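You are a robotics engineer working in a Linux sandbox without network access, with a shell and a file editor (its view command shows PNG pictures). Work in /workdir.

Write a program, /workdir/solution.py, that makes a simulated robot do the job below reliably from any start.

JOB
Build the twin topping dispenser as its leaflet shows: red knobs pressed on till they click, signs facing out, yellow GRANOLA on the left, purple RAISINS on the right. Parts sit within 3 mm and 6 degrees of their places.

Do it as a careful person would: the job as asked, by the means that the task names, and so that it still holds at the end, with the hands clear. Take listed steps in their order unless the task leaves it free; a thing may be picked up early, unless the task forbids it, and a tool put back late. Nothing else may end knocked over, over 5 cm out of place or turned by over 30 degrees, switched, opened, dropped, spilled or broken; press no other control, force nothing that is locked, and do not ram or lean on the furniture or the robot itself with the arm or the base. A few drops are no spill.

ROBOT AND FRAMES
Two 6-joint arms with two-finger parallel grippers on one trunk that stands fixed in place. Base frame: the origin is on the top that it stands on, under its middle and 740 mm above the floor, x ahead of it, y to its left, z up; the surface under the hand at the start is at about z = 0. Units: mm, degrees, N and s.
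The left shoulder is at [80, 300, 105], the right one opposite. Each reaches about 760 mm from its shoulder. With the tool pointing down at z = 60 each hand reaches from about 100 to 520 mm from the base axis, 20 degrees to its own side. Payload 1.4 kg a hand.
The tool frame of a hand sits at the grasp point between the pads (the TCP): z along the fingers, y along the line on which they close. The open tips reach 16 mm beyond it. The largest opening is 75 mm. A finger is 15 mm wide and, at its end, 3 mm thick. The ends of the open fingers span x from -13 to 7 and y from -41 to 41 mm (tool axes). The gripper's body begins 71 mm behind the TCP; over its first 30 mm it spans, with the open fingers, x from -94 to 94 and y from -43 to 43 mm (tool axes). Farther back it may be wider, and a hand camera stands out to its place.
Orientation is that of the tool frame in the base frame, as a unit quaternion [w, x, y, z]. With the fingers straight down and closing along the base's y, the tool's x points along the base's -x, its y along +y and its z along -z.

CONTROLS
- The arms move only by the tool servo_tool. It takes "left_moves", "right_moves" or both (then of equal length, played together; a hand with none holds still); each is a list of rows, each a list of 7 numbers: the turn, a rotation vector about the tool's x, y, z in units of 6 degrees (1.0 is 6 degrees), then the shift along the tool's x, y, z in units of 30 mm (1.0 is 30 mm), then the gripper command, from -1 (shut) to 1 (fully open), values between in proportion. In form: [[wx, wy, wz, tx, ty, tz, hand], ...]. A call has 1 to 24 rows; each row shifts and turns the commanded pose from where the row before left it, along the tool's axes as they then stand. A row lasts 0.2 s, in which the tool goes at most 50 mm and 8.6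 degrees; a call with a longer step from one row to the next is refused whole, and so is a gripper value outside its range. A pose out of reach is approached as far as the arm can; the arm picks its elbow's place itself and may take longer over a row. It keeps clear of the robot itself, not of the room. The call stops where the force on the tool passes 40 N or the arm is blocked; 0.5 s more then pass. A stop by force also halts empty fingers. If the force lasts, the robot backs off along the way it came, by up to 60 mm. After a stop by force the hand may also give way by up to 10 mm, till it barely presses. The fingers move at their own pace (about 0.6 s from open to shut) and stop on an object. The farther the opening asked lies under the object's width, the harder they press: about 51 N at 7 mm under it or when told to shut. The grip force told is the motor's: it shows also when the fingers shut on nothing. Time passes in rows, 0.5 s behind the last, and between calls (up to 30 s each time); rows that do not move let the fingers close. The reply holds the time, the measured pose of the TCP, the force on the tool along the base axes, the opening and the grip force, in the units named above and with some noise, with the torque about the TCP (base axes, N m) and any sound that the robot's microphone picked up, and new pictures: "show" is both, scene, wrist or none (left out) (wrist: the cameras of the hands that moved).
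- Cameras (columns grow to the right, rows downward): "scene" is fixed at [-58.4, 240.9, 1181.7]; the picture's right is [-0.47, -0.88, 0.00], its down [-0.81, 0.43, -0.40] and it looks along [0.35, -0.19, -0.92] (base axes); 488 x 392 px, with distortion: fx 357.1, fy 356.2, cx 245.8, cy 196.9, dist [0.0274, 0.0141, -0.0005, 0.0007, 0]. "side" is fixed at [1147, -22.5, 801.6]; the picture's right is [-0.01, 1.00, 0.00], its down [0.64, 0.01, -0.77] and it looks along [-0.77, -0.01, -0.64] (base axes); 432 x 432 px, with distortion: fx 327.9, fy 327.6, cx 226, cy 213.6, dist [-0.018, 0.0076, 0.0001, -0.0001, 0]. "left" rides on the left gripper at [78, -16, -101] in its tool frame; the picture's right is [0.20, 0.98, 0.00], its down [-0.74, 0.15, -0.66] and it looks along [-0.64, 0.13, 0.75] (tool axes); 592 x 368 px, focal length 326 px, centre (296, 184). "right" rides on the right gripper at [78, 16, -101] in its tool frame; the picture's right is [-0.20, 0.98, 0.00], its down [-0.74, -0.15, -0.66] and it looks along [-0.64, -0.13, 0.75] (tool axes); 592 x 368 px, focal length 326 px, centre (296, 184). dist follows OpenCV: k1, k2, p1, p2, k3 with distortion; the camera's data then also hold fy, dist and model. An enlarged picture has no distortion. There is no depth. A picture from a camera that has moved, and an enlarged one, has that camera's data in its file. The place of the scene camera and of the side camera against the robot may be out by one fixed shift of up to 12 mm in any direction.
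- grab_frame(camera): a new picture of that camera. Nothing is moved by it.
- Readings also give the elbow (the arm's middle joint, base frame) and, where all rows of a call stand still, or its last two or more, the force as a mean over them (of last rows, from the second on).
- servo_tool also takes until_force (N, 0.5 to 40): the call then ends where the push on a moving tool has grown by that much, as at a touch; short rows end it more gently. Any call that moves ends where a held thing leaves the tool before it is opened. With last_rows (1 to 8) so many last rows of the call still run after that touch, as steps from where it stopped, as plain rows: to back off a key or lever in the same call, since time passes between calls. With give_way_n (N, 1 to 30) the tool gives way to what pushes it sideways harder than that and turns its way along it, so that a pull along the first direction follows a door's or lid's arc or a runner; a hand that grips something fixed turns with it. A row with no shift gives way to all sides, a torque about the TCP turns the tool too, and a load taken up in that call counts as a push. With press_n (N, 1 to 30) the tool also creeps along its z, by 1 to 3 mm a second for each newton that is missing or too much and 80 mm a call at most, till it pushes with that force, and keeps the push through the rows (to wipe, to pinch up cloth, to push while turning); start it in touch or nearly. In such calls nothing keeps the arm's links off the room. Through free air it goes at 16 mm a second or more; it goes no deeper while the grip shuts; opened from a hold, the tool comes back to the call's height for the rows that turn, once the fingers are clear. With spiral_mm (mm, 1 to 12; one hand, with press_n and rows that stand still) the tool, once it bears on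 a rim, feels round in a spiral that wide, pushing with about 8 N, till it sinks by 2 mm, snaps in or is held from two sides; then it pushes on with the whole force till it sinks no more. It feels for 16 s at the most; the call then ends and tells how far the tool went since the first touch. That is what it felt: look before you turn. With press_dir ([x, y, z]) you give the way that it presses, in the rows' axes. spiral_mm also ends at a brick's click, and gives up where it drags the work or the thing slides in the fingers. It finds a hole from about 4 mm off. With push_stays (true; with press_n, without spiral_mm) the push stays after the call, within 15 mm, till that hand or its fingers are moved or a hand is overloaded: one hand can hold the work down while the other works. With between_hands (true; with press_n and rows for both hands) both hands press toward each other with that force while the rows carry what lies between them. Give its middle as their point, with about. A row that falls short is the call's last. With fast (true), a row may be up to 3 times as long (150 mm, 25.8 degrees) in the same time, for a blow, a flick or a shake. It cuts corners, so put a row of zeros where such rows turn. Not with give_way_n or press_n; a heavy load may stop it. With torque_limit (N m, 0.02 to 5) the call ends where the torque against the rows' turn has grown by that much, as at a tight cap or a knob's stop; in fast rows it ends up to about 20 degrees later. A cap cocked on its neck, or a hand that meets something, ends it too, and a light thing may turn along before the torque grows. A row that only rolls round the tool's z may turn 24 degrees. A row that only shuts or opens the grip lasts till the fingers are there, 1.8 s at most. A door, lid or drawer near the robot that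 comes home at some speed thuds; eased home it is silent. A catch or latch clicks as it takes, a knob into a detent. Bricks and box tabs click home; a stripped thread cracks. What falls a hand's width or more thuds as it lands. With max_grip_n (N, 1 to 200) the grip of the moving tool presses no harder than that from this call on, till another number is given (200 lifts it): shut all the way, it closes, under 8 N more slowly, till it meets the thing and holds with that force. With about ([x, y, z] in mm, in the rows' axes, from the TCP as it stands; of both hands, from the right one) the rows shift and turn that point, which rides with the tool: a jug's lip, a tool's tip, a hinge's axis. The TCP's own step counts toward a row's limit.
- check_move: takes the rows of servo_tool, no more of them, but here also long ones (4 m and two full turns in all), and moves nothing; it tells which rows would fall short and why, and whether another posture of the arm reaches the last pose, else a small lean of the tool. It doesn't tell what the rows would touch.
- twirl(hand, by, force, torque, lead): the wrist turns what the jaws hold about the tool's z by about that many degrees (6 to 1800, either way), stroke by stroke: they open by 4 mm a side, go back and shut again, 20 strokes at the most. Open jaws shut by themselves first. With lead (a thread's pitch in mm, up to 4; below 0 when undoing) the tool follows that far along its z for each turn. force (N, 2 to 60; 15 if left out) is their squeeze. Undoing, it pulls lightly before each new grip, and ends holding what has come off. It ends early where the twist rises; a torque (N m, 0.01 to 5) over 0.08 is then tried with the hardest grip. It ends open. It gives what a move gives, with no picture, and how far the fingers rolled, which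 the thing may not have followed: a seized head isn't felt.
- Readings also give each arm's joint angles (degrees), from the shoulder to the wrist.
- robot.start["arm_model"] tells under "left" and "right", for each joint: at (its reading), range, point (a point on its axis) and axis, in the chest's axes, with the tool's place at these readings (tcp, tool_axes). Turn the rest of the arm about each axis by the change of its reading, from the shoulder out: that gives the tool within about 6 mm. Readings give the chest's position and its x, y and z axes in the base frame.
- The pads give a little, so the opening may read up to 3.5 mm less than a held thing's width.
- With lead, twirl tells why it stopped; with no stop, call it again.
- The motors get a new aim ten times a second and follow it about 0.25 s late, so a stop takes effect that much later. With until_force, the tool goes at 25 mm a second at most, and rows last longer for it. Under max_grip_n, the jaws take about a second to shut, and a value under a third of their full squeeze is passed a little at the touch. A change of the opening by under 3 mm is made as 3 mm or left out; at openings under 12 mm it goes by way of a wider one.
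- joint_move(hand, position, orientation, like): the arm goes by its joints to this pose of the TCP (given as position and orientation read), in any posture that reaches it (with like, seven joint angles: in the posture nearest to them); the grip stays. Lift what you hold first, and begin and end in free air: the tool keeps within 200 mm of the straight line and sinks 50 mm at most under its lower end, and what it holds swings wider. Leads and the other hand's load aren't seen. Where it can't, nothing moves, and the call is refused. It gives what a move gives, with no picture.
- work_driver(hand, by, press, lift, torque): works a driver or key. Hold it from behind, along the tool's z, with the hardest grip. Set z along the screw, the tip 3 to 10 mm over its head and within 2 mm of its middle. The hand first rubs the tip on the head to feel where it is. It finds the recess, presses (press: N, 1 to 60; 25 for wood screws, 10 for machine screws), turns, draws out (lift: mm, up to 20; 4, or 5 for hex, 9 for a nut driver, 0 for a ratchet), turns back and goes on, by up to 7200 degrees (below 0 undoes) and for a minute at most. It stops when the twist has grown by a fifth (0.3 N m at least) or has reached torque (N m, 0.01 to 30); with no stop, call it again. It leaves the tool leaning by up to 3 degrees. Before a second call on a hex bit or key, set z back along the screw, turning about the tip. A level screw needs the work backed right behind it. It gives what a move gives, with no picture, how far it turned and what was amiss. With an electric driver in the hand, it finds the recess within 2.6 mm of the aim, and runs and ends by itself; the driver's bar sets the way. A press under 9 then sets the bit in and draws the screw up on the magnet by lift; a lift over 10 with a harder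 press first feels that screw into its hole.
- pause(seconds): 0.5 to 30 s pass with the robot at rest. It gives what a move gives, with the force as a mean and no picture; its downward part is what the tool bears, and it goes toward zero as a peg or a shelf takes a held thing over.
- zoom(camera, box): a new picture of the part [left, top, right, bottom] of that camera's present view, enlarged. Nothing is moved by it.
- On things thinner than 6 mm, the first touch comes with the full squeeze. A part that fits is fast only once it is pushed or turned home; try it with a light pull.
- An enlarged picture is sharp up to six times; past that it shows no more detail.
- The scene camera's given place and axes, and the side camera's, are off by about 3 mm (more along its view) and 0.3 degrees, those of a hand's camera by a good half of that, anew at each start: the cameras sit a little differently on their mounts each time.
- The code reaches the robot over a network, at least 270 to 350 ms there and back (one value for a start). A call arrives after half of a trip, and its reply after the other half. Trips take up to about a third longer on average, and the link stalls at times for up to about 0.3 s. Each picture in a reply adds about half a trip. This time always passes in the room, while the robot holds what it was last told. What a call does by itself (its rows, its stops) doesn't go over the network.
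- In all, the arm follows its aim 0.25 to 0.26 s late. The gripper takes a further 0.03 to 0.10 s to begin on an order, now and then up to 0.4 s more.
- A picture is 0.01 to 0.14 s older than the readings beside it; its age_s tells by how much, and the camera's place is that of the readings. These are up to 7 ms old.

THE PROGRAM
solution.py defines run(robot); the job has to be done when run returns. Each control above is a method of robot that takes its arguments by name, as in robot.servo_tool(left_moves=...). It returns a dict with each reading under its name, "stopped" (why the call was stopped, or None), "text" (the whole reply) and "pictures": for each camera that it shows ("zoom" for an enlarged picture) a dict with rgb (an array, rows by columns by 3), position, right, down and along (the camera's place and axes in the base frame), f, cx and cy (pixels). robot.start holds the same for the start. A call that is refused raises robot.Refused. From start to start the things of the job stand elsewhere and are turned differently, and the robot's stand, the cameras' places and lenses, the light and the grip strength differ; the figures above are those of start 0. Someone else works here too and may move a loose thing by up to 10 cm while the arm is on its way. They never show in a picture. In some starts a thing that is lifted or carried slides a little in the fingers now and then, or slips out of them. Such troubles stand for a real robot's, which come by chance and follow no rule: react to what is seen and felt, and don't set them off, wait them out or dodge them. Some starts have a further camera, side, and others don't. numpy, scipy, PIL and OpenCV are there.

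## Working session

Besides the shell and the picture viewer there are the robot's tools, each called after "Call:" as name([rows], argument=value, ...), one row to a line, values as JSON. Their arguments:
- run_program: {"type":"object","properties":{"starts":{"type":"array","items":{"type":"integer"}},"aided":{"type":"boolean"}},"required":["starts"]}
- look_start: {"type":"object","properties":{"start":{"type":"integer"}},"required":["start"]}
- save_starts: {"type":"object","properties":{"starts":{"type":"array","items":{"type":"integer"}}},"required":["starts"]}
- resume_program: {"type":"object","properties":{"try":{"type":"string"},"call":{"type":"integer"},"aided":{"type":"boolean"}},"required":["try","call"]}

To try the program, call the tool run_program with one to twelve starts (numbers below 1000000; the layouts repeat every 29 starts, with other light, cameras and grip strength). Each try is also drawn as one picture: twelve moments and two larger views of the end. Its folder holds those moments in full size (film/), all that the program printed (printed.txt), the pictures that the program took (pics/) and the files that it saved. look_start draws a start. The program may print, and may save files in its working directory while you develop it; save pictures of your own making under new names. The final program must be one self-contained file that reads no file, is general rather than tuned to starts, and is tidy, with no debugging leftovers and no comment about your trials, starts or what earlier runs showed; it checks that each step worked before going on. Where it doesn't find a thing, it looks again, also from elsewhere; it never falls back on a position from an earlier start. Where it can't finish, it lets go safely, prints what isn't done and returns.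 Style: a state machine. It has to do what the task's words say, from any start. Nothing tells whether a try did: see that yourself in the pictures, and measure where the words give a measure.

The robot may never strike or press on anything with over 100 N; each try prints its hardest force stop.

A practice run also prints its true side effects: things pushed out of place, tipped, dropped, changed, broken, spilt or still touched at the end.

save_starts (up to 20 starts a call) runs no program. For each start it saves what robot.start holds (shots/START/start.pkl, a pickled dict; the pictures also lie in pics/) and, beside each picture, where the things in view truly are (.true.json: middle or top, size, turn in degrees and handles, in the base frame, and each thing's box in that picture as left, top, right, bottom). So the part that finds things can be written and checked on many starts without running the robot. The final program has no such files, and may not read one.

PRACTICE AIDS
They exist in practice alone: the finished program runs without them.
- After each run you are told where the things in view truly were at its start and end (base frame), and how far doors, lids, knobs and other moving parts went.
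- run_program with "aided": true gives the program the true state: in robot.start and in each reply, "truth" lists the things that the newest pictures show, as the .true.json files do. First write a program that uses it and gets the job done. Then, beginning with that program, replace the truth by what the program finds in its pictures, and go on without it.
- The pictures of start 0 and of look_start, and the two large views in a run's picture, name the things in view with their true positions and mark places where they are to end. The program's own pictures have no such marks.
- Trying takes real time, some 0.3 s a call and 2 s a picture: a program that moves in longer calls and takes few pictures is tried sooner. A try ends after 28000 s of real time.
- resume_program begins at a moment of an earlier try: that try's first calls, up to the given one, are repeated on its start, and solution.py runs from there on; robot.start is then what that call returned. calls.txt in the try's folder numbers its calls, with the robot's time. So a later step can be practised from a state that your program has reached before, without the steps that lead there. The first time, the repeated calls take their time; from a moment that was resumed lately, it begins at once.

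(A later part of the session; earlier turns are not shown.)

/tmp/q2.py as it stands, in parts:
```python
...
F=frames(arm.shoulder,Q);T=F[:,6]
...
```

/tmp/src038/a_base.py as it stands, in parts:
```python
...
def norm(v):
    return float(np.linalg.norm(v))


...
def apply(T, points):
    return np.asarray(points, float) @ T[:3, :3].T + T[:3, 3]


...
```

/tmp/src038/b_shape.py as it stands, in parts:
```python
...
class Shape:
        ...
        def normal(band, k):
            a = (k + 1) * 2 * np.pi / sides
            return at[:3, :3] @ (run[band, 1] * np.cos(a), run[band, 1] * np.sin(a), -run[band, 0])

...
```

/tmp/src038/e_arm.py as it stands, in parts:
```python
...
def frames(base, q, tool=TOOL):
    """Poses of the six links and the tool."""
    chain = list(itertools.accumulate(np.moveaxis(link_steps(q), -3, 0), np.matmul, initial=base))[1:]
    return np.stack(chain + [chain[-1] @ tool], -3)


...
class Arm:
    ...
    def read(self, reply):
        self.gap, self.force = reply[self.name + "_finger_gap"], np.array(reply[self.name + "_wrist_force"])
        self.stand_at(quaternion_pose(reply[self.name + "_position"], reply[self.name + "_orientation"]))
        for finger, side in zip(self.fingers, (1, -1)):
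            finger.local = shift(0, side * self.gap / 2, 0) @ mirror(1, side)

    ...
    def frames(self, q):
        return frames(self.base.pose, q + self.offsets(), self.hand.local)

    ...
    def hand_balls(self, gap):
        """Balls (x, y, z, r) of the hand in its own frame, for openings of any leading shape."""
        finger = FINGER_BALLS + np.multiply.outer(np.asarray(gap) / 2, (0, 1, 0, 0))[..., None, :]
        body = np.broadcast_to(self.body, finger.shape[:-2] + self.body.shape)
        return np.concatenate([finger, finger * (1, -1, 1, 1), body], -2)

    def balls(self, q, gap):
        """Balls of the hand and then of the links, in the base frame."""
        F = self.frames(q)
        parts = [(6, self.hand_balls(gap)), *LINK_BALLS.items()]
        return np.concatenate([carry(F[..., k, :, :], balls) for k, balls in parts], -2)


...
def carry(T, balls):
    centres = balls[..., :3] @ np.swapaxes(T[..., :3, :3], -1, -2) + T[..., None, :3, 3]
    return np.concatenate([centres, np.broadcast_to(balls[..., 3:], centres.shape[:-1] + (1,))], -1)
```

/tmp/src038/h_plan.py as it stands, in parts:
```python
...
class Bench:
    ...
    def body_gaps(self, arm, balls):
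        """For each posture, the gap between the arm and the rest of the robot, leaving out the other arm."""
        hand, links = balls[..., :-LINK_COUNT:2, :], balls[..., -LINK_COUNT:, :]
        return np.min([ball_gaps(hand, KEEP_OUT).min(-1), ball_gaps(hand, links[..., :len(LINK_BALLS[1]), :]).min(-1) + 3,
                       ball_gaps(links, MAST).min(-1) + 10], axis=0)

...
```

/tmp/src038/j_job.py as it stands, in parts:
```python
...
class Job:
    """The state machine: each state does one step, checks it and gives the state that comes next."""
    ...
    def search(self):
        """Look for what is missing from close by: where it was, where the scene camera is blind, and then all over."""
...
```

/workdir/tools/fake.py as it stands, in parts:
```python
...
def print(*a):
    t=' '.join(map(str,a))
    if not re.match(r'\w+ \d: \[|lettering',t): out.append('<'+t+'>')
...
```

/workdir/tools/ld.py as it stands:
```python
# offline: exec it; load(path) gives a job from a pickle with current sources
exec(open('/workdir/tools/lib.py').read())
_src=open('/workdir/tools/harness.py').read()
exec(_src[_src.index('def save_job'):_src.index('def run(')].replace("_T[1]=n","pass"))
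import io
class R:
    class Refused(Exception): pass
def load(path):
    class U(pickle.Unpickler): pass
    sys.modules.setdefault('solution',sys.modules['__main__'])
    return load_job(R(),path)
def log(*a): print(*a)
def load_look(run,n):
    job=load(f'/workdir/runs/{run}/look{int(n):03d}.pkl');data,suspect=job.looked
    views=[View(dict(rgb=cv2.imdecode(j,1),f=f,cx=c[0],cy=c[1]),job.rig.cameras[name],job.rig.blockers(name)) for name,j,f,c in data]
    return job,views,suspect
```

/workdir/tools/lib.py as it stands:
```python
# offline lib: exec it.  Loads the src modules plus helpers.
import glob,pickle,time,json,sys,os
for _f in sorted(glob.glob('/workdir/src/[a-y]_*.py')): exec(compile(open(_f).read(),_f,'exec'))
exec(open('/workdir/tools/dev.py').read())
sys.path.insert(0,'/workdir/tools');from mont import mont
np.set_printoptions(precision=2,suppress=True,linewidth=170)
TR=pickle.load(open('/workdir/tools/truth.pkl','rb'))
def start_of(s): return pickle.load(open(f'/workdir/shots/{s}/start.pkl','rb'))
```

```bash
cd /workdir; sed -i '/import matplotlib/,/savefig/d' /tmp/q2.py; cat >> /tmp/q2.py <<'EOF'
# diagnose with own hand balls: which ball is nearest to which axis
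def capsule(p,a,b):
    d=b-a;t=np.clip(((p-a[:,None])*d[:,None]).sum(-1)/(d*d).sum(-1)[:,None],0,1)
    return np.linalg.norm(p-a[:,None]-t[...,None]*d[:,None],axis=-1)
for op in (0,20,40,60,75):
    H=arm.hand_balls(float(op));W=carry(T,H)
    dc=capsule(W[...,:3],col,col+(0,0,105))-W[...,3];du=capsule(W[...,:3],F[:,1,:3,3],F[:,2,:3,3])-W[...,3]
    def res(p): return np.minimum(dc.min(1)-p[0],du.min(1)-p[1])
    s=least_squares(res,[60,50],loss='soft_l1',f_scale=3);print(op,s.x.round(1),np.percentile(res(s.x),[1,10,50,90,99]).round(1))
rng=np.random.default_rng(0);best=None
def model(p,K):
    S=p[:4*K].reshape(K,4);W=carry(T,S);z0,z1,ru,e0,e1,ox=p[4*K:]
    dc=capsule(W[...,:3],col+(0,0,z0),col+(0,0,z1))-W[...,3]
    a,b=F[:,1,:3,3],F[:,2,:3,3];u=(b-a)/264
    du=capsule(W[...,:3],a+e0*u+ox*F[:,1,:3,0],a+e1*u+ox*F[:,1,:3,0])-W[...,3]-ru
    return np.minimum(dc.min(1),du.min(1))
for K in (3,5,7):
  best=None
  for t in range(8):
    H=arm.hand_balls(30.);S=H[rng.choice(len(H),K,replace=False)].copy();S[:,3]+=60;S[0]=(0,0,0,80);S[1]=(78,16,-101,80);S[2]=(-80,0,-75,90)
    s=least_squares(model,np.r_[S.ravel(),0,105,-10,0,264,0],args=(K,),loss='soft_l1',f_scale=3,max_nfev=80)
    if best is None or s.cost<best.cost: best=s
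  print(K,np.percentile(model(best.x,K),[1,10,50,90,99]).round(1));print(best.x[:4*K].reshape(K,4).round(),best.x[4*K:].round())
EOF
python /tmp/q2.py
```

```text
0 [70.1 61. ] [-34.  -24.2   0.8  18.7  36.7]
20 [68.7 61. ] [-34.  -24.2   0.8  19.   36.6]
40 [67.9 60.8] [-33.9 -24.1   0.6  18.8  34.9]
60 [61.4 54.9] [-28.4 -18.2   0.2  19.   36.3]
75 [56.5 49.1] [-22.7 -13.7  -0.1  19.3  37.8]
3 [-3.1 -1.1 -0.3  2.   9.1]
[[  -1.  -60.  -63.   67.]
 [  -5.   -5. -257.   39.]
 [ -45.    0. -239.   85.]] [  0. 241. 174. 265. 265.  -6.]
5 [-3.  -1.2 -0.2  1.9  6.4]
[[ -31.    2.  -58.  111.]
 [  52.    9. -259.   -4.]
 [ -43.    0. -234.   94.]
 [ -48.   -0. -247.   93.]
 [ -31.  -36.    6.   54.]] [  0. 105. 168. 263. 263. -12.]
7 [-3.  -1.2 -0.2  1.8  6.4]
[[ -25.   15.  -39.  101.]
 [  32.   11. -255.   45.]
 [ -71.   -7. -107.  100.]
 [ -47.    5. -189.  123.]
 [ -43.    0. -235.  122.]
 [ -49.   -0. -248.  121.]
 [  -3.  -13.    6.   51.]] [  0. 112. 140. 264. 264. -12.]
```

```bash
cd /workdir; cat > /tmp/q2.py <<'EOF'
exec(open('/workdir/tools/ld.py').read())
from scipy.optimize import least_squares
r=R();r.start=start_of(23);job=Job(r);arm=job.rig.arms['right']
P=pickle.load(open('runs/039_start52/probes.pkl','rb'))
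Q=[];own=[];Y_=[];OP=[]
for o,op,q,bad,txt in P:
    if bad and bad[0]<=0:
        if bad[0]==0: Q.append(q[0]);own.append(o);Y_.append(-.5);OP.append(op)
        continue
    k=bad[0] if bad else len(q)
    for j in (k-4,k-1,k,k+2):
        if 0<=j<len(q) and (j<k or j in bad): Q.append(q[j]);own.append(o);Y_.append(k-.5-j);OP.append(op)
Q=np.array(Q);own=np.array(own);Y_=np.array(Y_);OP=np.array(OP);sg=np.sign(Y_)
F=frames(arm.shoulder,Q);T=F[:,6]
col=np.where(own[:,None],[60,-300,0],[60,300,0]).astype(float)
def capsule(p,a,b):
    d=b-a;t=np.clip(((p-a[:,None])*d[:,None]).sum(-1)/((d*d).sum(-1)[:,None]+1e-9),0,1)
    return np.linalg.norm(p-a[:,None]-t[...,None]*d[:,None],axis=-1)
def model(p,K):
    S=p[:4*K].reshape(K,4);W=carry(T,S);z0,z1,ru,e0,e1,ox,cx=p[4*K:]
    dc=capsule(W[...,:3],col+(cx,0,z0),col+(cx,0,z1))-W[...,3]
    a,b=F[:,1,:3,3],F[:,2,:3,3];u=(b-a)/264
    du=capsule(W[...,:3],a+e0*u+ox*F[:,1,:3,0],a+e1*u+ox*F[:,1,:3,0])-W[...,3]-ru
    return np.minimum(dc.min(1),du.min(1))
def res(p,K): return np.maximum(np.abs(Y_)*1.5-sg*model(p,K),0)
if __name__=='__main__':
  rng=np.random.default_rng(0)
  for K in (2,4,6):
    best=None
    for t in range(6):
      H=arm.hand_balls(30.);S=H[rng.choice(len(H),K,replace=False)].copy();S[:,3]+=60;S[0]=(0,0,-10,80);S[1]=(-60,0,-75,100)
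      s=least_squares(res,np.r_[S.ravel(),0,105,-10,0,264,0,0],args=(K,),loss='soft_l1',f_scale=2,max_nfev=60)
      if best is None or s.cost<best.cost: best=s
    g=model(best.x,K);print(K,round(best.cost),'wrong',(g*sg<0).mean().round(3),np.percentile(-g*sg,[90,97,99,100]).round(1));print(best.x[:4*K].reshape(K,4).round(),best.x[4*K:].round())
EOF
timeout 500 python /tmp/q2.py
```

```text
2 6847 wrong 0.246 [ 5.2 11.4 16.8 44.5]
[[  67.   15. -226.   66.]
 [ -29.    0.  -54.  171.]] [  0. 270. 141. 216. 842. -90. -45.]
4 3980 wrong 0.228 [ 2.1  6.  10.4 34.8]
[[ -27.    7.  -36.  220.]
 [ -41.   -0. -200.  201.]
 [-126.  -34.  105.  -10.]
 [  50.   12. -235.  118.]] [-367.    8.   26.  201.  268.  -11. -105.]
6 3405 wrong 0.214 [ 1.7  6.   9.5 23.3]
[[ -10.   30.   -8.  183.]
 [ -41.    0. -198.  182.]
 [ -11.  -27.  -28.  183.]
 [ -59.   45.  -49.   62.]
 [  52.   12. -234.   98.]
 [ -33.   68.   -7.   78.]] [  43.  116.   41.  197.  271.  -10. -103.]
```

```bash
cd /workdir; cat > /tmp/q3.py <<'EOF'
exec(open('/workdir/tools/ld.py').read())
r=R();r.start=start_of(23);job=Job(r);arm=job.rig.arms['right']
P=pickle.load(open('runs/039_start52/probes.pkl','rb'))
def capsule(p,a,b):
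    d=b-a;t=np.clip(((p-a)*d).sum(-1)/((d*d).sum(-1)+1e-9),0,1)
    return np.linalg.norm(p-a-t[...,None]*d,axis=-1),t
L=[]
for o,op,q,bad,txt in P:
    if o and bad and bad[0]>0:
        k=bad[0];qq=(q[k-1]+q[k])/2;F=frames(arm.shoulder,qq);H=arm.hand_balls(op);W=carry(F[6],H)
        dc,tc=capsule(W[:,:3],np.array([60,-300,0.]),np.array([60,-300,105.]));du,tu=capsule(W[:,:3],F[1,:3,3],F[2,:3,3]);dc-=W[:,3];du-=W[:,3]
        L.append((job.bench.body_gaps(arm,arm.balls(qq,op)),qq,op,dc.min(),H[dc.argmin()],du.min(),H[du.argmin()],tu[du.argmin()],F[6][:3,3],len(bad),len(q)-k))
L.sort(key=lambda l:l[0])
for l in L[:14]+L[280:292]+L[-22:]: print('%.0f'%l[0],l[1].round(),int(l[2]),'col %.0f'%l[3],l[4][:3].round(),'up %.0f'%l[5],l[6][:3].round(),'%.2f'%l[7],(l[8]-(60,-300,0)).round(),l[9],l[10])
EOF
python /tmp/q3.py | sed 's/\. / /g; s/\.\]/]/g; s/  */ /g'
```

```text
-28 [ -9 4 142 70 6 8] 60 col 33 [ 5 -32 14] up 27 [ 83 16 -108] 0.24 [55 16 31] 1 1
-27 [-16 10 141 68 9 11] 75 col 29 [ 5 -40 14] up 36 [ 83 16 -108] 0.22 [60 17 22] 2 2
-23 [ 15 17 137 72 9 8] 60 col 38 [ 5 -32 14] up 40 [ 83 16 -108] 0.29 [49 46 31] 3 3
-22 [ 1 -8 141 72 7 15] 75 col 42 [ 5 -40 14] up 43 [ 83 16 -108] 0.27 [65 33 46] 4 4
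-21 [-44 -4 140 71 11 20] 75 col 44 [ 5 -40 14] up 49 [ -3 -48 -48] 0.00 [ 81 -16 44] 6 6
-20 [ 6 -2 140 72 8 13] 60 col 43 [ 5 -32 14] up 43 [ 83 16 -108] 0.27 [61 40 42] 4 4
-20 [-17 -2 139 74 4 7] 40 col 43 [ 5 -22 14] up 27 [ 83 16 -108] 0.30 [62 1 49] 2 2
-20 [ -6 -9 140 73 5 12] 60 col 44 [ 5 -32 14] up 34 [ 83 16 -108] 0.28 [65 18 50] 3 3
-20 [-19 16 132 80 11 9] 75 col 42 [ 5 -40 14] up 49 [ 83 16 -108] 0.39 [76 14 57] 5 5
-19 [ -8 -15 148 64 7 23] 75 col 42 [ 5 -40 14] up 44 [ -4 -29 -75] 0.00 [72 28 23] 5 5
-19 [ 20 11 137 71 8 10] 75 col 43 [ 5 -40 14] up 41 [ 83 16 -108] 0.28 [51 51 32] 4 4
-19 [-12 7 141 68 6 8] 40 col 41 [ 5 -22 14] up 29 [ 83 16 -108] 0.23 [62 10 25] 2 2
-18 [-51 -3 141 69 12 23] 75 col 46 [ 5 -40 14] up 50 [ -3 -48 -48] 0.00 [ 85 -22 37] 7 7
-18 [ 57 -7 157 57 -35 -49] 75 col 48 [-45 50 -63] up 55 [ -5 50 -63] 0.00 [130 -23 28] 16 16
4 [-57 -8 139 59 -5 -25] 60 col 66 [ 83 16 -108] up 44 [ 83 16 -108] 0.13 [ 40 -121 23] 15 15
4 [ 63 -27 146 66 -13 -68] 75 col 67 [-25 50 -63] up 48 [-25 50 -63] 0.00 [118 60 51] 16 16
4 [ -7 -23 144 66 13 59] 75 col 67 [ -5 -50 -63] up 49 [ -5 -50 -63] 0.00 [113 59 48] 15 15
4 [-31 -1 141 68 19 31] 60 col 69 [ 0 -37 -22] up 57 [ -5 -42 -63] 0.00 [105 24 40] 11 11
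4 [-41 -5 137 62 -6 -23] 60 col 72 [ 83 16 -108] up 45 [ 83 16 -108] 0.17 [ 71 -106 29] 15 15
4 [-10 -40 145 65 -10 45] 60 col 67 [ -5 -42 -63] up 49 [ -5 -42 -63] 0.00 [111 -16 57] 8 8
4 [-50 -36 149 58 14 -54] 75 col 70 [ -5 50 -63] up 52 [ -5 50 -63] 0.00 [ 85 -95 33] 10 10
4 [-40 -24 145 63 5 53] 75 col 68 [ -5 -50 -63] up 48 [ -5 -50 -63] 0.00 [118 -34 38] 14 14
4 [ 66 28 119 80 -4 -4] 60 col 104 [ 5 32 14] up 58 [ 83 16 -108] 0.44 [ 63 105 36] 14 14
4 [-42 -20 141 68 3 18] 75 col 70 [ 5 -40 14] up 47 [ 83 16 -108] 0.21 [ 82 -44 48] 8 8
4 [ 62 10 127 73 -3 -5] 75 col 100 [ 83 16 -108] up 44 [ 83 16 -108] 0.31 [66 97 39] 13 13
4 [ 8 -13 142 61 -5 -29] 40 col 65 [ 83 16 -108] up 45 [ 83 16 -108] 0.14 [115 -22 28] 13 13
23 [ 39 -2 133 70 15 34] 75 col 95 [ 5 -40 14] up 82 [ -1 -46 -34] 0.00 [ 53 127 55] 17 17
24 [ 38 -5 133 72 12 29] 60 col 88 [ 5 -32 14] up 76 [ -1 -38 -34] 0.00 [ 52 111 60] 14 14
24 [ 73 -27 141 74 -26 108] 40 col 90 [-25 -32 -63] up 71 [-25 -32 -63] 0.00 [ 71 112 54] 10 10
24 [ 76 -32 147 66 -34 92] 40 col 82 [ -4 -29 -75] up 63 [ -4 -29 -75] 0.00 [ 85 108 43] 13 13
24 [-89 -24 143 64 10 71] 60 col 92 [ -5 -42 -63] up 72 [-25 -42 -63] 0.00 [ 72 -129 50] 19 19
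24 [ 48 -33 146 63 -18 79] 40 col 83 [ -4 -29 -75] up 63 [ -4 -29 -75] 0.00 [96 92 41] 11 11
24 [ -9 -38 147 63 -30 75] 40 col 79 [ -4 -29 -75] up 60 [ -4 -29 -75] 0.00 [121 -66 49] 10 10
25 [-53 -27 142 71 -21 103] 40 col 94 [-25 -32 -63] up 75 [-25 -32 -63] 0.00 [ 67 -120 49] 14 14
25 [-107 25 120 82 22 19] 40 col 119 [ 5 -22 14] up 98 [ 83 16 -108] 0.52 [ 34 -143 57] 19 19
25 [-69 -30 142 71 -11 103] 40 col 89 [-45 -32 -63] up 70 [-45 -32 -63] 0.00 [ 60 -124 53] 12 12
25 [-63 2 129 74 8 15] 60 col 91 [ 5 -32 14] up 69 [ 83 16 -108] 0.33 [ 82 -84 57] 13 13
25 [ 13 3 137 71 24 34] 60 col 91 [ -1 -38 -34] up 75 [ -5 -42 -63] 0.00 [ 73 111 54] 16 16
26 [ -1 -33 151 56 -18 70] 40 col 81 [ -4 -29 -75] up 62 [ -4 -29 -75] 0.00 [132 -14 22] 11 11
26 [ 44 -29 144 65 -1 84] 40 col 95 [-31 -29 -75] up 76 [-31 -29 -75] 0.00 [ 70 124 46] 15 15
27 [ 70 -25 140 63 2 -49] 40 col 96 [ 83 16 -108] up 79 [ -4 29 -75] 0.00 [ 72 117 52] 17 17
27 [ 71 -15 140 67 -10 -40] 40 col 93 [ -4 29 -75] up 74 [ -4 29 -75] 0.00 [88 85 48] 14 14
28 [105 -35 146 65 -36 84] 40 col 82 [ -4 -29 -75] up 63 [ -4 -29 -75] 0.00 [ 27 140 55] 12 12
28 [-71 4 141 68 29 36] 40 col 93 [ -5 -32 -63] up 75 [ -4 -29 -75] 0.00 [125 -45 49] 16 16
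28 [ 57 -27 141 66 -4 83] 40 col 104 [-25 -32 -63] up 84 [-25 -32 -63] 0.00 [ 54 137 54] 16 16
29 [ 12 11 139 71 34 33] 40 col 102 [ -5 -32 -63] up 84 [ -4 -29 -75] 0.05 [ 63 128 56] 18 18
29 [ 63 -23 138 73 21 -111] 40 col 104 [-45 32 -63] up 86 [-45 32 -63] 0.00 [ 48 139 57] 14 14
31 [ 52 -22 138 73 25 -111] 40 col 106 [-45 32 -63] up 86 [-25 32 -63] 0.00 [ 62 134 55] 11 11
```

```bash
cd /workdir; cat > /tmp/q4.py <<'EOF'
exec(open('/tmp/q2.py').read().split('def model')[0])
def hand(p): return apply(T,np.linspace((p[0],0,p[1]),(p[2],0,p[3]),7)) if False else np.einsum('nij,kj->nki',T[:,:3,:3],np.linspace((p[0],0,p[1]),(p[2],0,p[3]),7))+T[:,None,:3,3]
def model(p):
    W=hand(p);R,z0,z1,cx=p[4:8]
    return capsule(W,col+(cx,0,z0),col+(cx,0,z1)).min(1)-R
def res(p): return np.maximum(np.abs(Y_)*1.5-sg*model(p),0)
for x0 in ([-44,-40,-44,-150,110,0,105,0],[-30,0,-44,-100,100,-50,150,0],[-44,-60,-44,-200,120,0,300,0]):
    s=least_squares(res,x0,loss='soft_l1',f_scale=2);g=model(s.x)
    print(s.x.round(),round(s.cost),'wrong',(g*sg<0).mean().round(3),np.percentile(-g*sg,[90,97,99,100]).round(1))
# two capsules of the hand against the column, plus upper arm
def model(p):
    W=hand(p);R,z0,z1,cx=p[4:8];a,b=F[:,1,:3,3],F[:,2,:3,3];W2=hand(p[9:13])
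    return np.min([capsule(W,col+(cx,0,z0),col+(cx,0,z1)).min(1)-R,capsule(W,a,b).min(1)-p[8],capsule(W2,col+(cx,0,z0),col+(cx,0,z1)).min(1)-p[13]],0)
for x0 in ([*s.x,90,0,10,-20,-30,60],[-44,-60,-44,-150,115,0,105,0,100,0,10,-44,-60,80]):
    s=least_squares(res,x0,loss='soft_l1',f_scale=2);g=model(s.x)
    print(s.x.round(),round(s.cost),'wrong',(g*sg<0).mean().round(3),np.percentile(-g*sg,[90,97,99,100]).round(1))
for k in np.argsort(g*sg)[:14]: print(Q[k].round(),own[k],Y_[k],g[k].round(),OP[k],(T[k,:3,3]-col[k]).round())
EOF
python /tmp/q4.py
```

```text
[ -16.  -50. -232. -246.  182.   -0.   67.  -57.] 12140 wrong 0.273 [ 9.1 21.1 29.2 45.6]
[-15. -48. -29. -67. 178. -50. 150. -56.] 12241 wrong 0.275 [ 9.1 21.4 30.  47.9]
[-16. -48. -27. -64. 179.   0. 300. -57.] 12240 wrong 0.275 [ 9.1 21.5 30.2 48. ]
[-16. -48. -27. -64. 179.   0. 300. -57.  90.   0.  10. -20. -30.  60.] 12240 wrong 0.275 [ 9.1 21.5 30.2 48. ]
[ -18.  -48. -103. -133.  225.    0.    4.  -98.  111.    8.    4.  -44.  -60.   94.] 10692 wrong 0.254 [ 8.2 20.  27.9 39.4]
[  7. -13. 139.  55.  -0. -21.] True -0.5 39.0 75.0 [150.   0.  29.]
[ 79. -44. 148.  63.  -6.  25.] True 0.5 -37.0 60.0 [ 19. 103.  49.]
[ 34. -17. 138.  57.   0.  -3.] True -0.5 36.0 75.0 [125.  82.  41.]
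[-13. -18. 141.  53.   1. -10.] True -0.5 35.0 40.0 [145. -40.  31.]
[-39. -20. 135.  60.  -0.   0.] True -0.5 34.0 60.0 [117. -93.  58.]
[-24.  -4. 133.  63.  -2.  -7.] True -0.5 34.0 40.0 [119. -64.  36.]
[-13. -21. 144.  51.  -0.   2.] True -0.5 34.0 60.0 [146. -33.  27.]
[-14.  -5. 135.  62.  -2.  -9.] True -0.5 34.0 60.0 [128. -43.  32.]
[-22. -21. 137.  59.   1. -10.] True -0.5 33.0 40.0 [137. -61.  53.]
[  2.  -4. 136.  60.   0.   1.] True -0.5 33.0 40.0 [130.   5.  22.]
[  5.  -7. 135.  62.  -2. -10.] True -0.5 32.0 75.0 [135.  -2.  34.]
[-12. -22. 141.  55.   2. -15.] True -0.5 32.0 60.0 [146. -36.  40.]
[ 70. -44. 154.  55. -13.  42.] True 0.5 -32.0 75.0 [ 47. 105.  22.]
[ -0. -23. 146.  50.   4. -29.] True -0.5 32.0 60.0 [150. -10.  23.]
```

```bash
cd /workdir; cat > /tmp/q4.py <<'EOF'
exec(open('/tmp/q2.py').read().split('def model')[0])
a,b=F[:,1,:3,3],F[:,2,:3,3]
def parts(p):
    S=p[:-5].reshape(-1,4);W=carry(T,S);z0,z1,ru,e0,ox=p[-5:]
    dc=capsule(W[...,:3],col+(0,0,z0),col+(0,0,z1))-W[...,3]
    du=capsule(W[...,:3],a+e0*(b-a)/264+ox*F[:,1,:3,0],b+ox*F[:,1,:3,0])-W[...,3]-ru
    return np.c_[dc,du]
def model(p): return parts(p).min(1)
def res(p): return np.r_[np.maximum(np.abs(Y_)*1.2-sg*model(p),0),.02*(p-x0)]
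for x0 in ([-35,0,-55,105, 78,16,-101,75, 0,0,0,50, 0,105,0,0,0],[-35,0,-55,105, 78,16,-101,75, -44,0,-130,90,0,0,0,50, 0,105,-10,100,0],[-35,0,-55,105, 60,16,-130,75, -44,0,-130,90,0,0,0,50, 0,160,-20,100,0]):
    x0=np.array(x0,float);s=least_squares(res,x0,loss='soft_l1',f_scale=2);g=model(s.x)
    print(s.x.round(),round(s.cost),'wrong',(g*sg<0).mean().round(3),np.percentile(-g*sg,[90,97,99,100]).round(1),np.bincount(parts(s.x).argmin(1)))
for k in np.argsort(g*sg)[:14]: print(Q[k].round(),own[k],Y_[k],g[k].round(),OP[k],(T[k,:3,3]-col[k]).round())
import collections
print([re.search(r'short by [^;]*',p[4])[0][9:]+'/%d'%len(p[3]) for p in P if p[3] and p[3][0]>0][:40])
EOF
python /tmp/q4.py
```

```text
[ -43.    0. -222.  160.  -47.    1. -261.  152.   89.   16.   14.   17.   -0.  108.  113.  256.  -29.] 4343 wrong 0.354 [ 1.7  2.9  5.8 29.6] [  49    0   33 2212  161]
[ -97.   24. -108.  107.  -42.    0. -223.  119.  -44.   -0. -130.   90.   -0.   -0.    0.   50.    0.  166.  155.  256.  -30.] 4071 wrong 0.354 [ 1.6  2.7  4.  25.4] [ 123   15    0    0    8 2309]
[ -90.   12. -109.  116.  -42.    0. -223.  117.  -44.   -0. -130.   90.    0.   -0.    0.   50.    0.  169.  156.  255.  -29.] 4082 wrong 0.353 [ 1.6  2.7  4.  25.2] [ 131   13    0    0    8 2303]
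[ 79.  23. 107.   1.   8.  -7.] False -0.5 25.0 40.0 [  76. -105.   45.]
[ 68.  46.  74.  44.  37. 114.] False -0.5 24.0 75.0 [ 70. -71.  44.]
[ 69.  47.  73.  44.  36. 116.] False -2.5 24.0 75.0 [ 63. -64.  44.]
[ 75.  64.  32.  69.  34. -64.] False 0.5 -22.0 75.0 [ 84. -54.  28.]
[66. 57. 61. 55. 49. 99.] False -0.5 22.0 75.0 [ 65. -70.  37.]
[ 67.  58.  59.  55.  49. 101.] False -2.5 22.0 75.0 [ 58. -62.  37.]
[ 80.  24. 105.   2.   8.  -7.] False -2.5 20.0 40.0 [ 70. -97.  45.]
[ 92.  29.  98.  16. -45.  42.] False -0.5 17.0 75.0 [  81. -114.   50.]
[ 38. -23. 159.  59. -37. -67.] True 0.5 -15.0 60.0 [137. -62.  42.]
[79. 42. 67. 38.  2. -2.] False 0.5 -12.0 75.0 [ 99. -68.  48.]
[ 83.  49.  54.  52. -16.  31.] False 0.5 -12.0 40.0 [ 87. -68.  47.]
[ 76.  31.  89.  22.  23. -27.] False -0.5 11.0 40.0 [ 76. -93.  48.]
[ 73.  67.  29.  68.  44. -66.] False 0.5 -10.0 40.0 [ 81. -39.  28.]
[ 85.  27.  92.  25. -16.  21.] False -0.5 9.0 40.0 [  70. -115.   51.]
['4.0 mm and 0.0 degrees/9', '5.0 mm and 0.0 degrees/13', '4.0 mm and 0.0 degrees/14', '7.0 mm and 0.0 degrees/9', '4.0 mm and 0.0 degrees/15', '7.0 mm and 0.0 degrees/12', '7.0 mm and 0.0 degrees/16', '6.0 mm and 0.0 degrees/5', '5.0 mm and 0.0 degrees/18', '6.0 mm and 0.0 degrees/6', '7.0 mm and 0.0 degrees/14', '8.0 mm and 0.0 degrees/17', '5.0 mm and 0.0 degrees/13', '7.0 mm and 0.0 degrees/15', '5.0 mm and 0.0 degrees/11', '7.0 mm and 0.0 degrees/11', '7.0 mm and 0.0 degrees/3', '6.0 mm and 0.0 degrees/18', '5.0 mm and 0.0 degrees/12', '5.0 mm and 0.0 degrees/13', '5.0 mm and 0.0 degrees/14', '7.0 mm and 0.0 degrees/16', '6.0 mm and 0.0 degrees/17', '5.0 mm and 0.0 degrees/13', '8.0 mm and 0.0 degrees/14', '8.0 mm and 0.0 degrees/14', '7.0 mm and 0.0 degrees/18', '4.0 mm and 0.0 degrees/16', '6.0 mm and 0.0 degrees/4',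 '6.0 mm and 0.0 degrees/13', '7.0 mm and 0.0 degrees/11', '4.0 mm and 0.0 degrees/14', '5.0 mm and 0.0 degrees/2', '6.0 mm and 0.0 degrees/10', '5.0 mm and 0.0 degrees/14', '3.0 mm and 0.0 degrees/13', '3.0 mm and 0.0 degrees/11', '4.0 mm and 0.0 degrees/11', '5.0 mm and 0.0 degrees/14', '4.0 mm and 0.0 degrees/13']
```

```bash
cd /workdir; cat > /tmp/q4.py <<'EOF'
exec(open('/tmp/q2.py').read().split('def model')[0])
a,b=F[:,1,:3,3],F[:,2,:3,3]
def parts(p):
    S=p[:-5].reshape(-1,4);W=carry(T,S);z0,z1,ru,e0,ox=p[-5:]
    dc=capsule(W[...,:3],col+(0,0,z0),col+(0,0,z1))-W[...,3]
    du=capsule(W[...,:3],a+e0*(b-a)/264+ox*F[:,1,:3,0],b+ox*F[:,1,:3,0])-W[...,3]-ru
    return np.c_[dc,du]
def model(p): return parts(p).min(1)
def res(p): return np.r_[np.maximum(np.abs(Y_)*2.5-sg*model(p),0),.02*(p-x0)]
rng=np.random.default_rng(0);out=[]
for t in range(14):
    K=5
    S=np.array([(-35,0,-55,105),(78,16,-101,75),(-44,0,-130,90),(0,0,0,50),(-85,0,-75,80)],float)+rng.normal(0,12,(5,4))*(t>0)
    x0=np.r_[S.ravel(),0,rng.uniform(60,180),rng.uniform(-30,10),rng.uniform(0,100),0]
    lo=np.r_[np.tile([-130,-70,-175,20],K),-60,40,-80,-30,-40];hi=np.r_[np.tile([130,70,30,150],K),60,260,40,150,40];x0=np.clip(x0,lo+1,hi-1)
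    s=least_squares(res,x0,bounds=(lo,hi),loss='soft_l1',f_scale=2,max_nfev=50);out.append((s.cost,s.x))
for c,x in sorted(out,key=lambda o:o[0])[:4]:
    g=model(x);print(x.round(),round(c),'wrong',(g*sg<0).mean().round(3),np.percentile(-g*sg,[90,97,99,100]).round(1),np.bincount(parts(x).argmin(1)))
x=min(out,key=lambda o:o[0])[1];g=model(x)
for k in np.argsort(g*sg)[:14]: print(Q[k].round(),own[k],Y_[k],g[k].round(),OP[k],(T[k,:3,3]-col[k]).round())
EOF
timeout 550 python /tmp/q4.py
```

```text
[ -42.    1.  -68.  126.   60.   14. -175.   33.  -37.    1. -164.  106.   28.   20.   17.   57. -104.   -8.  -69.   73.   60.  166.   26.  105.   40.] 9496 wrong 0.283 [ 5.5 11.2 15.2 23.7] [ 191    1   17   47    0  238  483 1478]
[ -26.    9.  -45.  119.   60.   14. -175.   36.  -37.    1. -159.  109.  -13.  -12.   -8.   59.  -86.  -19.  -70.   86.    0.  149.   23.  105.   40.] 9716 wrong 0.282 [ 5.7 11.4 15.4 31.1] [ 276    2   24    0    0  131  474 1548]
[ -26.    9.  -46.  119.   60.   14. -175.   37.  -37.    1. -160.  110.  -15.   -7.   -6.   57.  -93.   -7.  -94.   89.    0.  148.   23.  105.   40.] 9716 wrong 0.281 [ 5.8 11.4 15.4 31.2] [ 285    2   25    0    0  131  473 1539]
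[ -13.  -44.  -65.   90.   65.   15. -174.   57.  -65.  -12. -167.   76.   44.   16.  -21.   63.  -41.    4.  -91.  124.   -0.  151.   12.   72.   24.] 10870 wrong 0.28 [ 6.9 14.7 19.9 39.6] [543   0   0  56 202 270 605   0  55 724]
[ 79.  23. 107.   1.   8.  -7.] False -0.5 24.0 40.0 [  76. -105.   45.]
[-107.   17.  126.   71.   17.   23.] True -0.5 21.0 75.0 [  26. -143.   33.]
[ 87.  -1. 135.  63. -12. -35.] True -0.5 21.0 40.0 [ 64. 130.  32.]
[-88.  -2. 136.  61.   6.  21.] True -0.5 20.0 75.0 [  38. -124.   23.]
[ 91.   6. 133.  68. -18. -31.] True -0.5 20.0 40.0 [ 70. 121.  38.]
[-113.   17.  128.   72.   23.   28.] True -0.5 19.0 75.0 [  28. -147.   38.]
[ 85. -10. 137.  60.  -7. -42.] True -0.5 19.0 60.0 [ 60. 138.  35.]
[ 75.  64.  32.  69.  34. -64.] False 0.5 -19.0 75.0 [ 84. -54.  28.]
[-108.   16.  128.   71.   17.   22.] True -2.5 18.0 75.0 [  24. -133.   33.]
[ 31.  15. 133.  69.  23.  27.] True -0.5 18.0 40.0 [ 50. 125.  31.]
[ 86.  -4. 131.  69. -10. -30.] True -0.5 18.0 75.0 [ 60. 127.  54.]
[-98.   7. 134.  67.  21.  33.] True -0.5 17.0 60.0 [  65. -124.   36.]
[ 38.  -6. 157.  59. -39. -48.] True 0.5 -17.0 40.0 [119. -74.  40.]
[-117.   12.  135.   65.   27.   35.] True -0.5 17.0 40.0 [  37. -145.   32.]
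```

```bash
cd /workdir && wc -l src/*.py
```

```text
   125 src/a_base.py
   168 src/b_shape.py
   134 src/c_models.py
   347 src/d_vision.py
   229 src/e_arm.py
   225 src/f_rig.py
   161 src/g_kinds.py
   520 src/h_plan.py
   340 src/i_sight.py
   740 src/j_job.py
  2989 total
```

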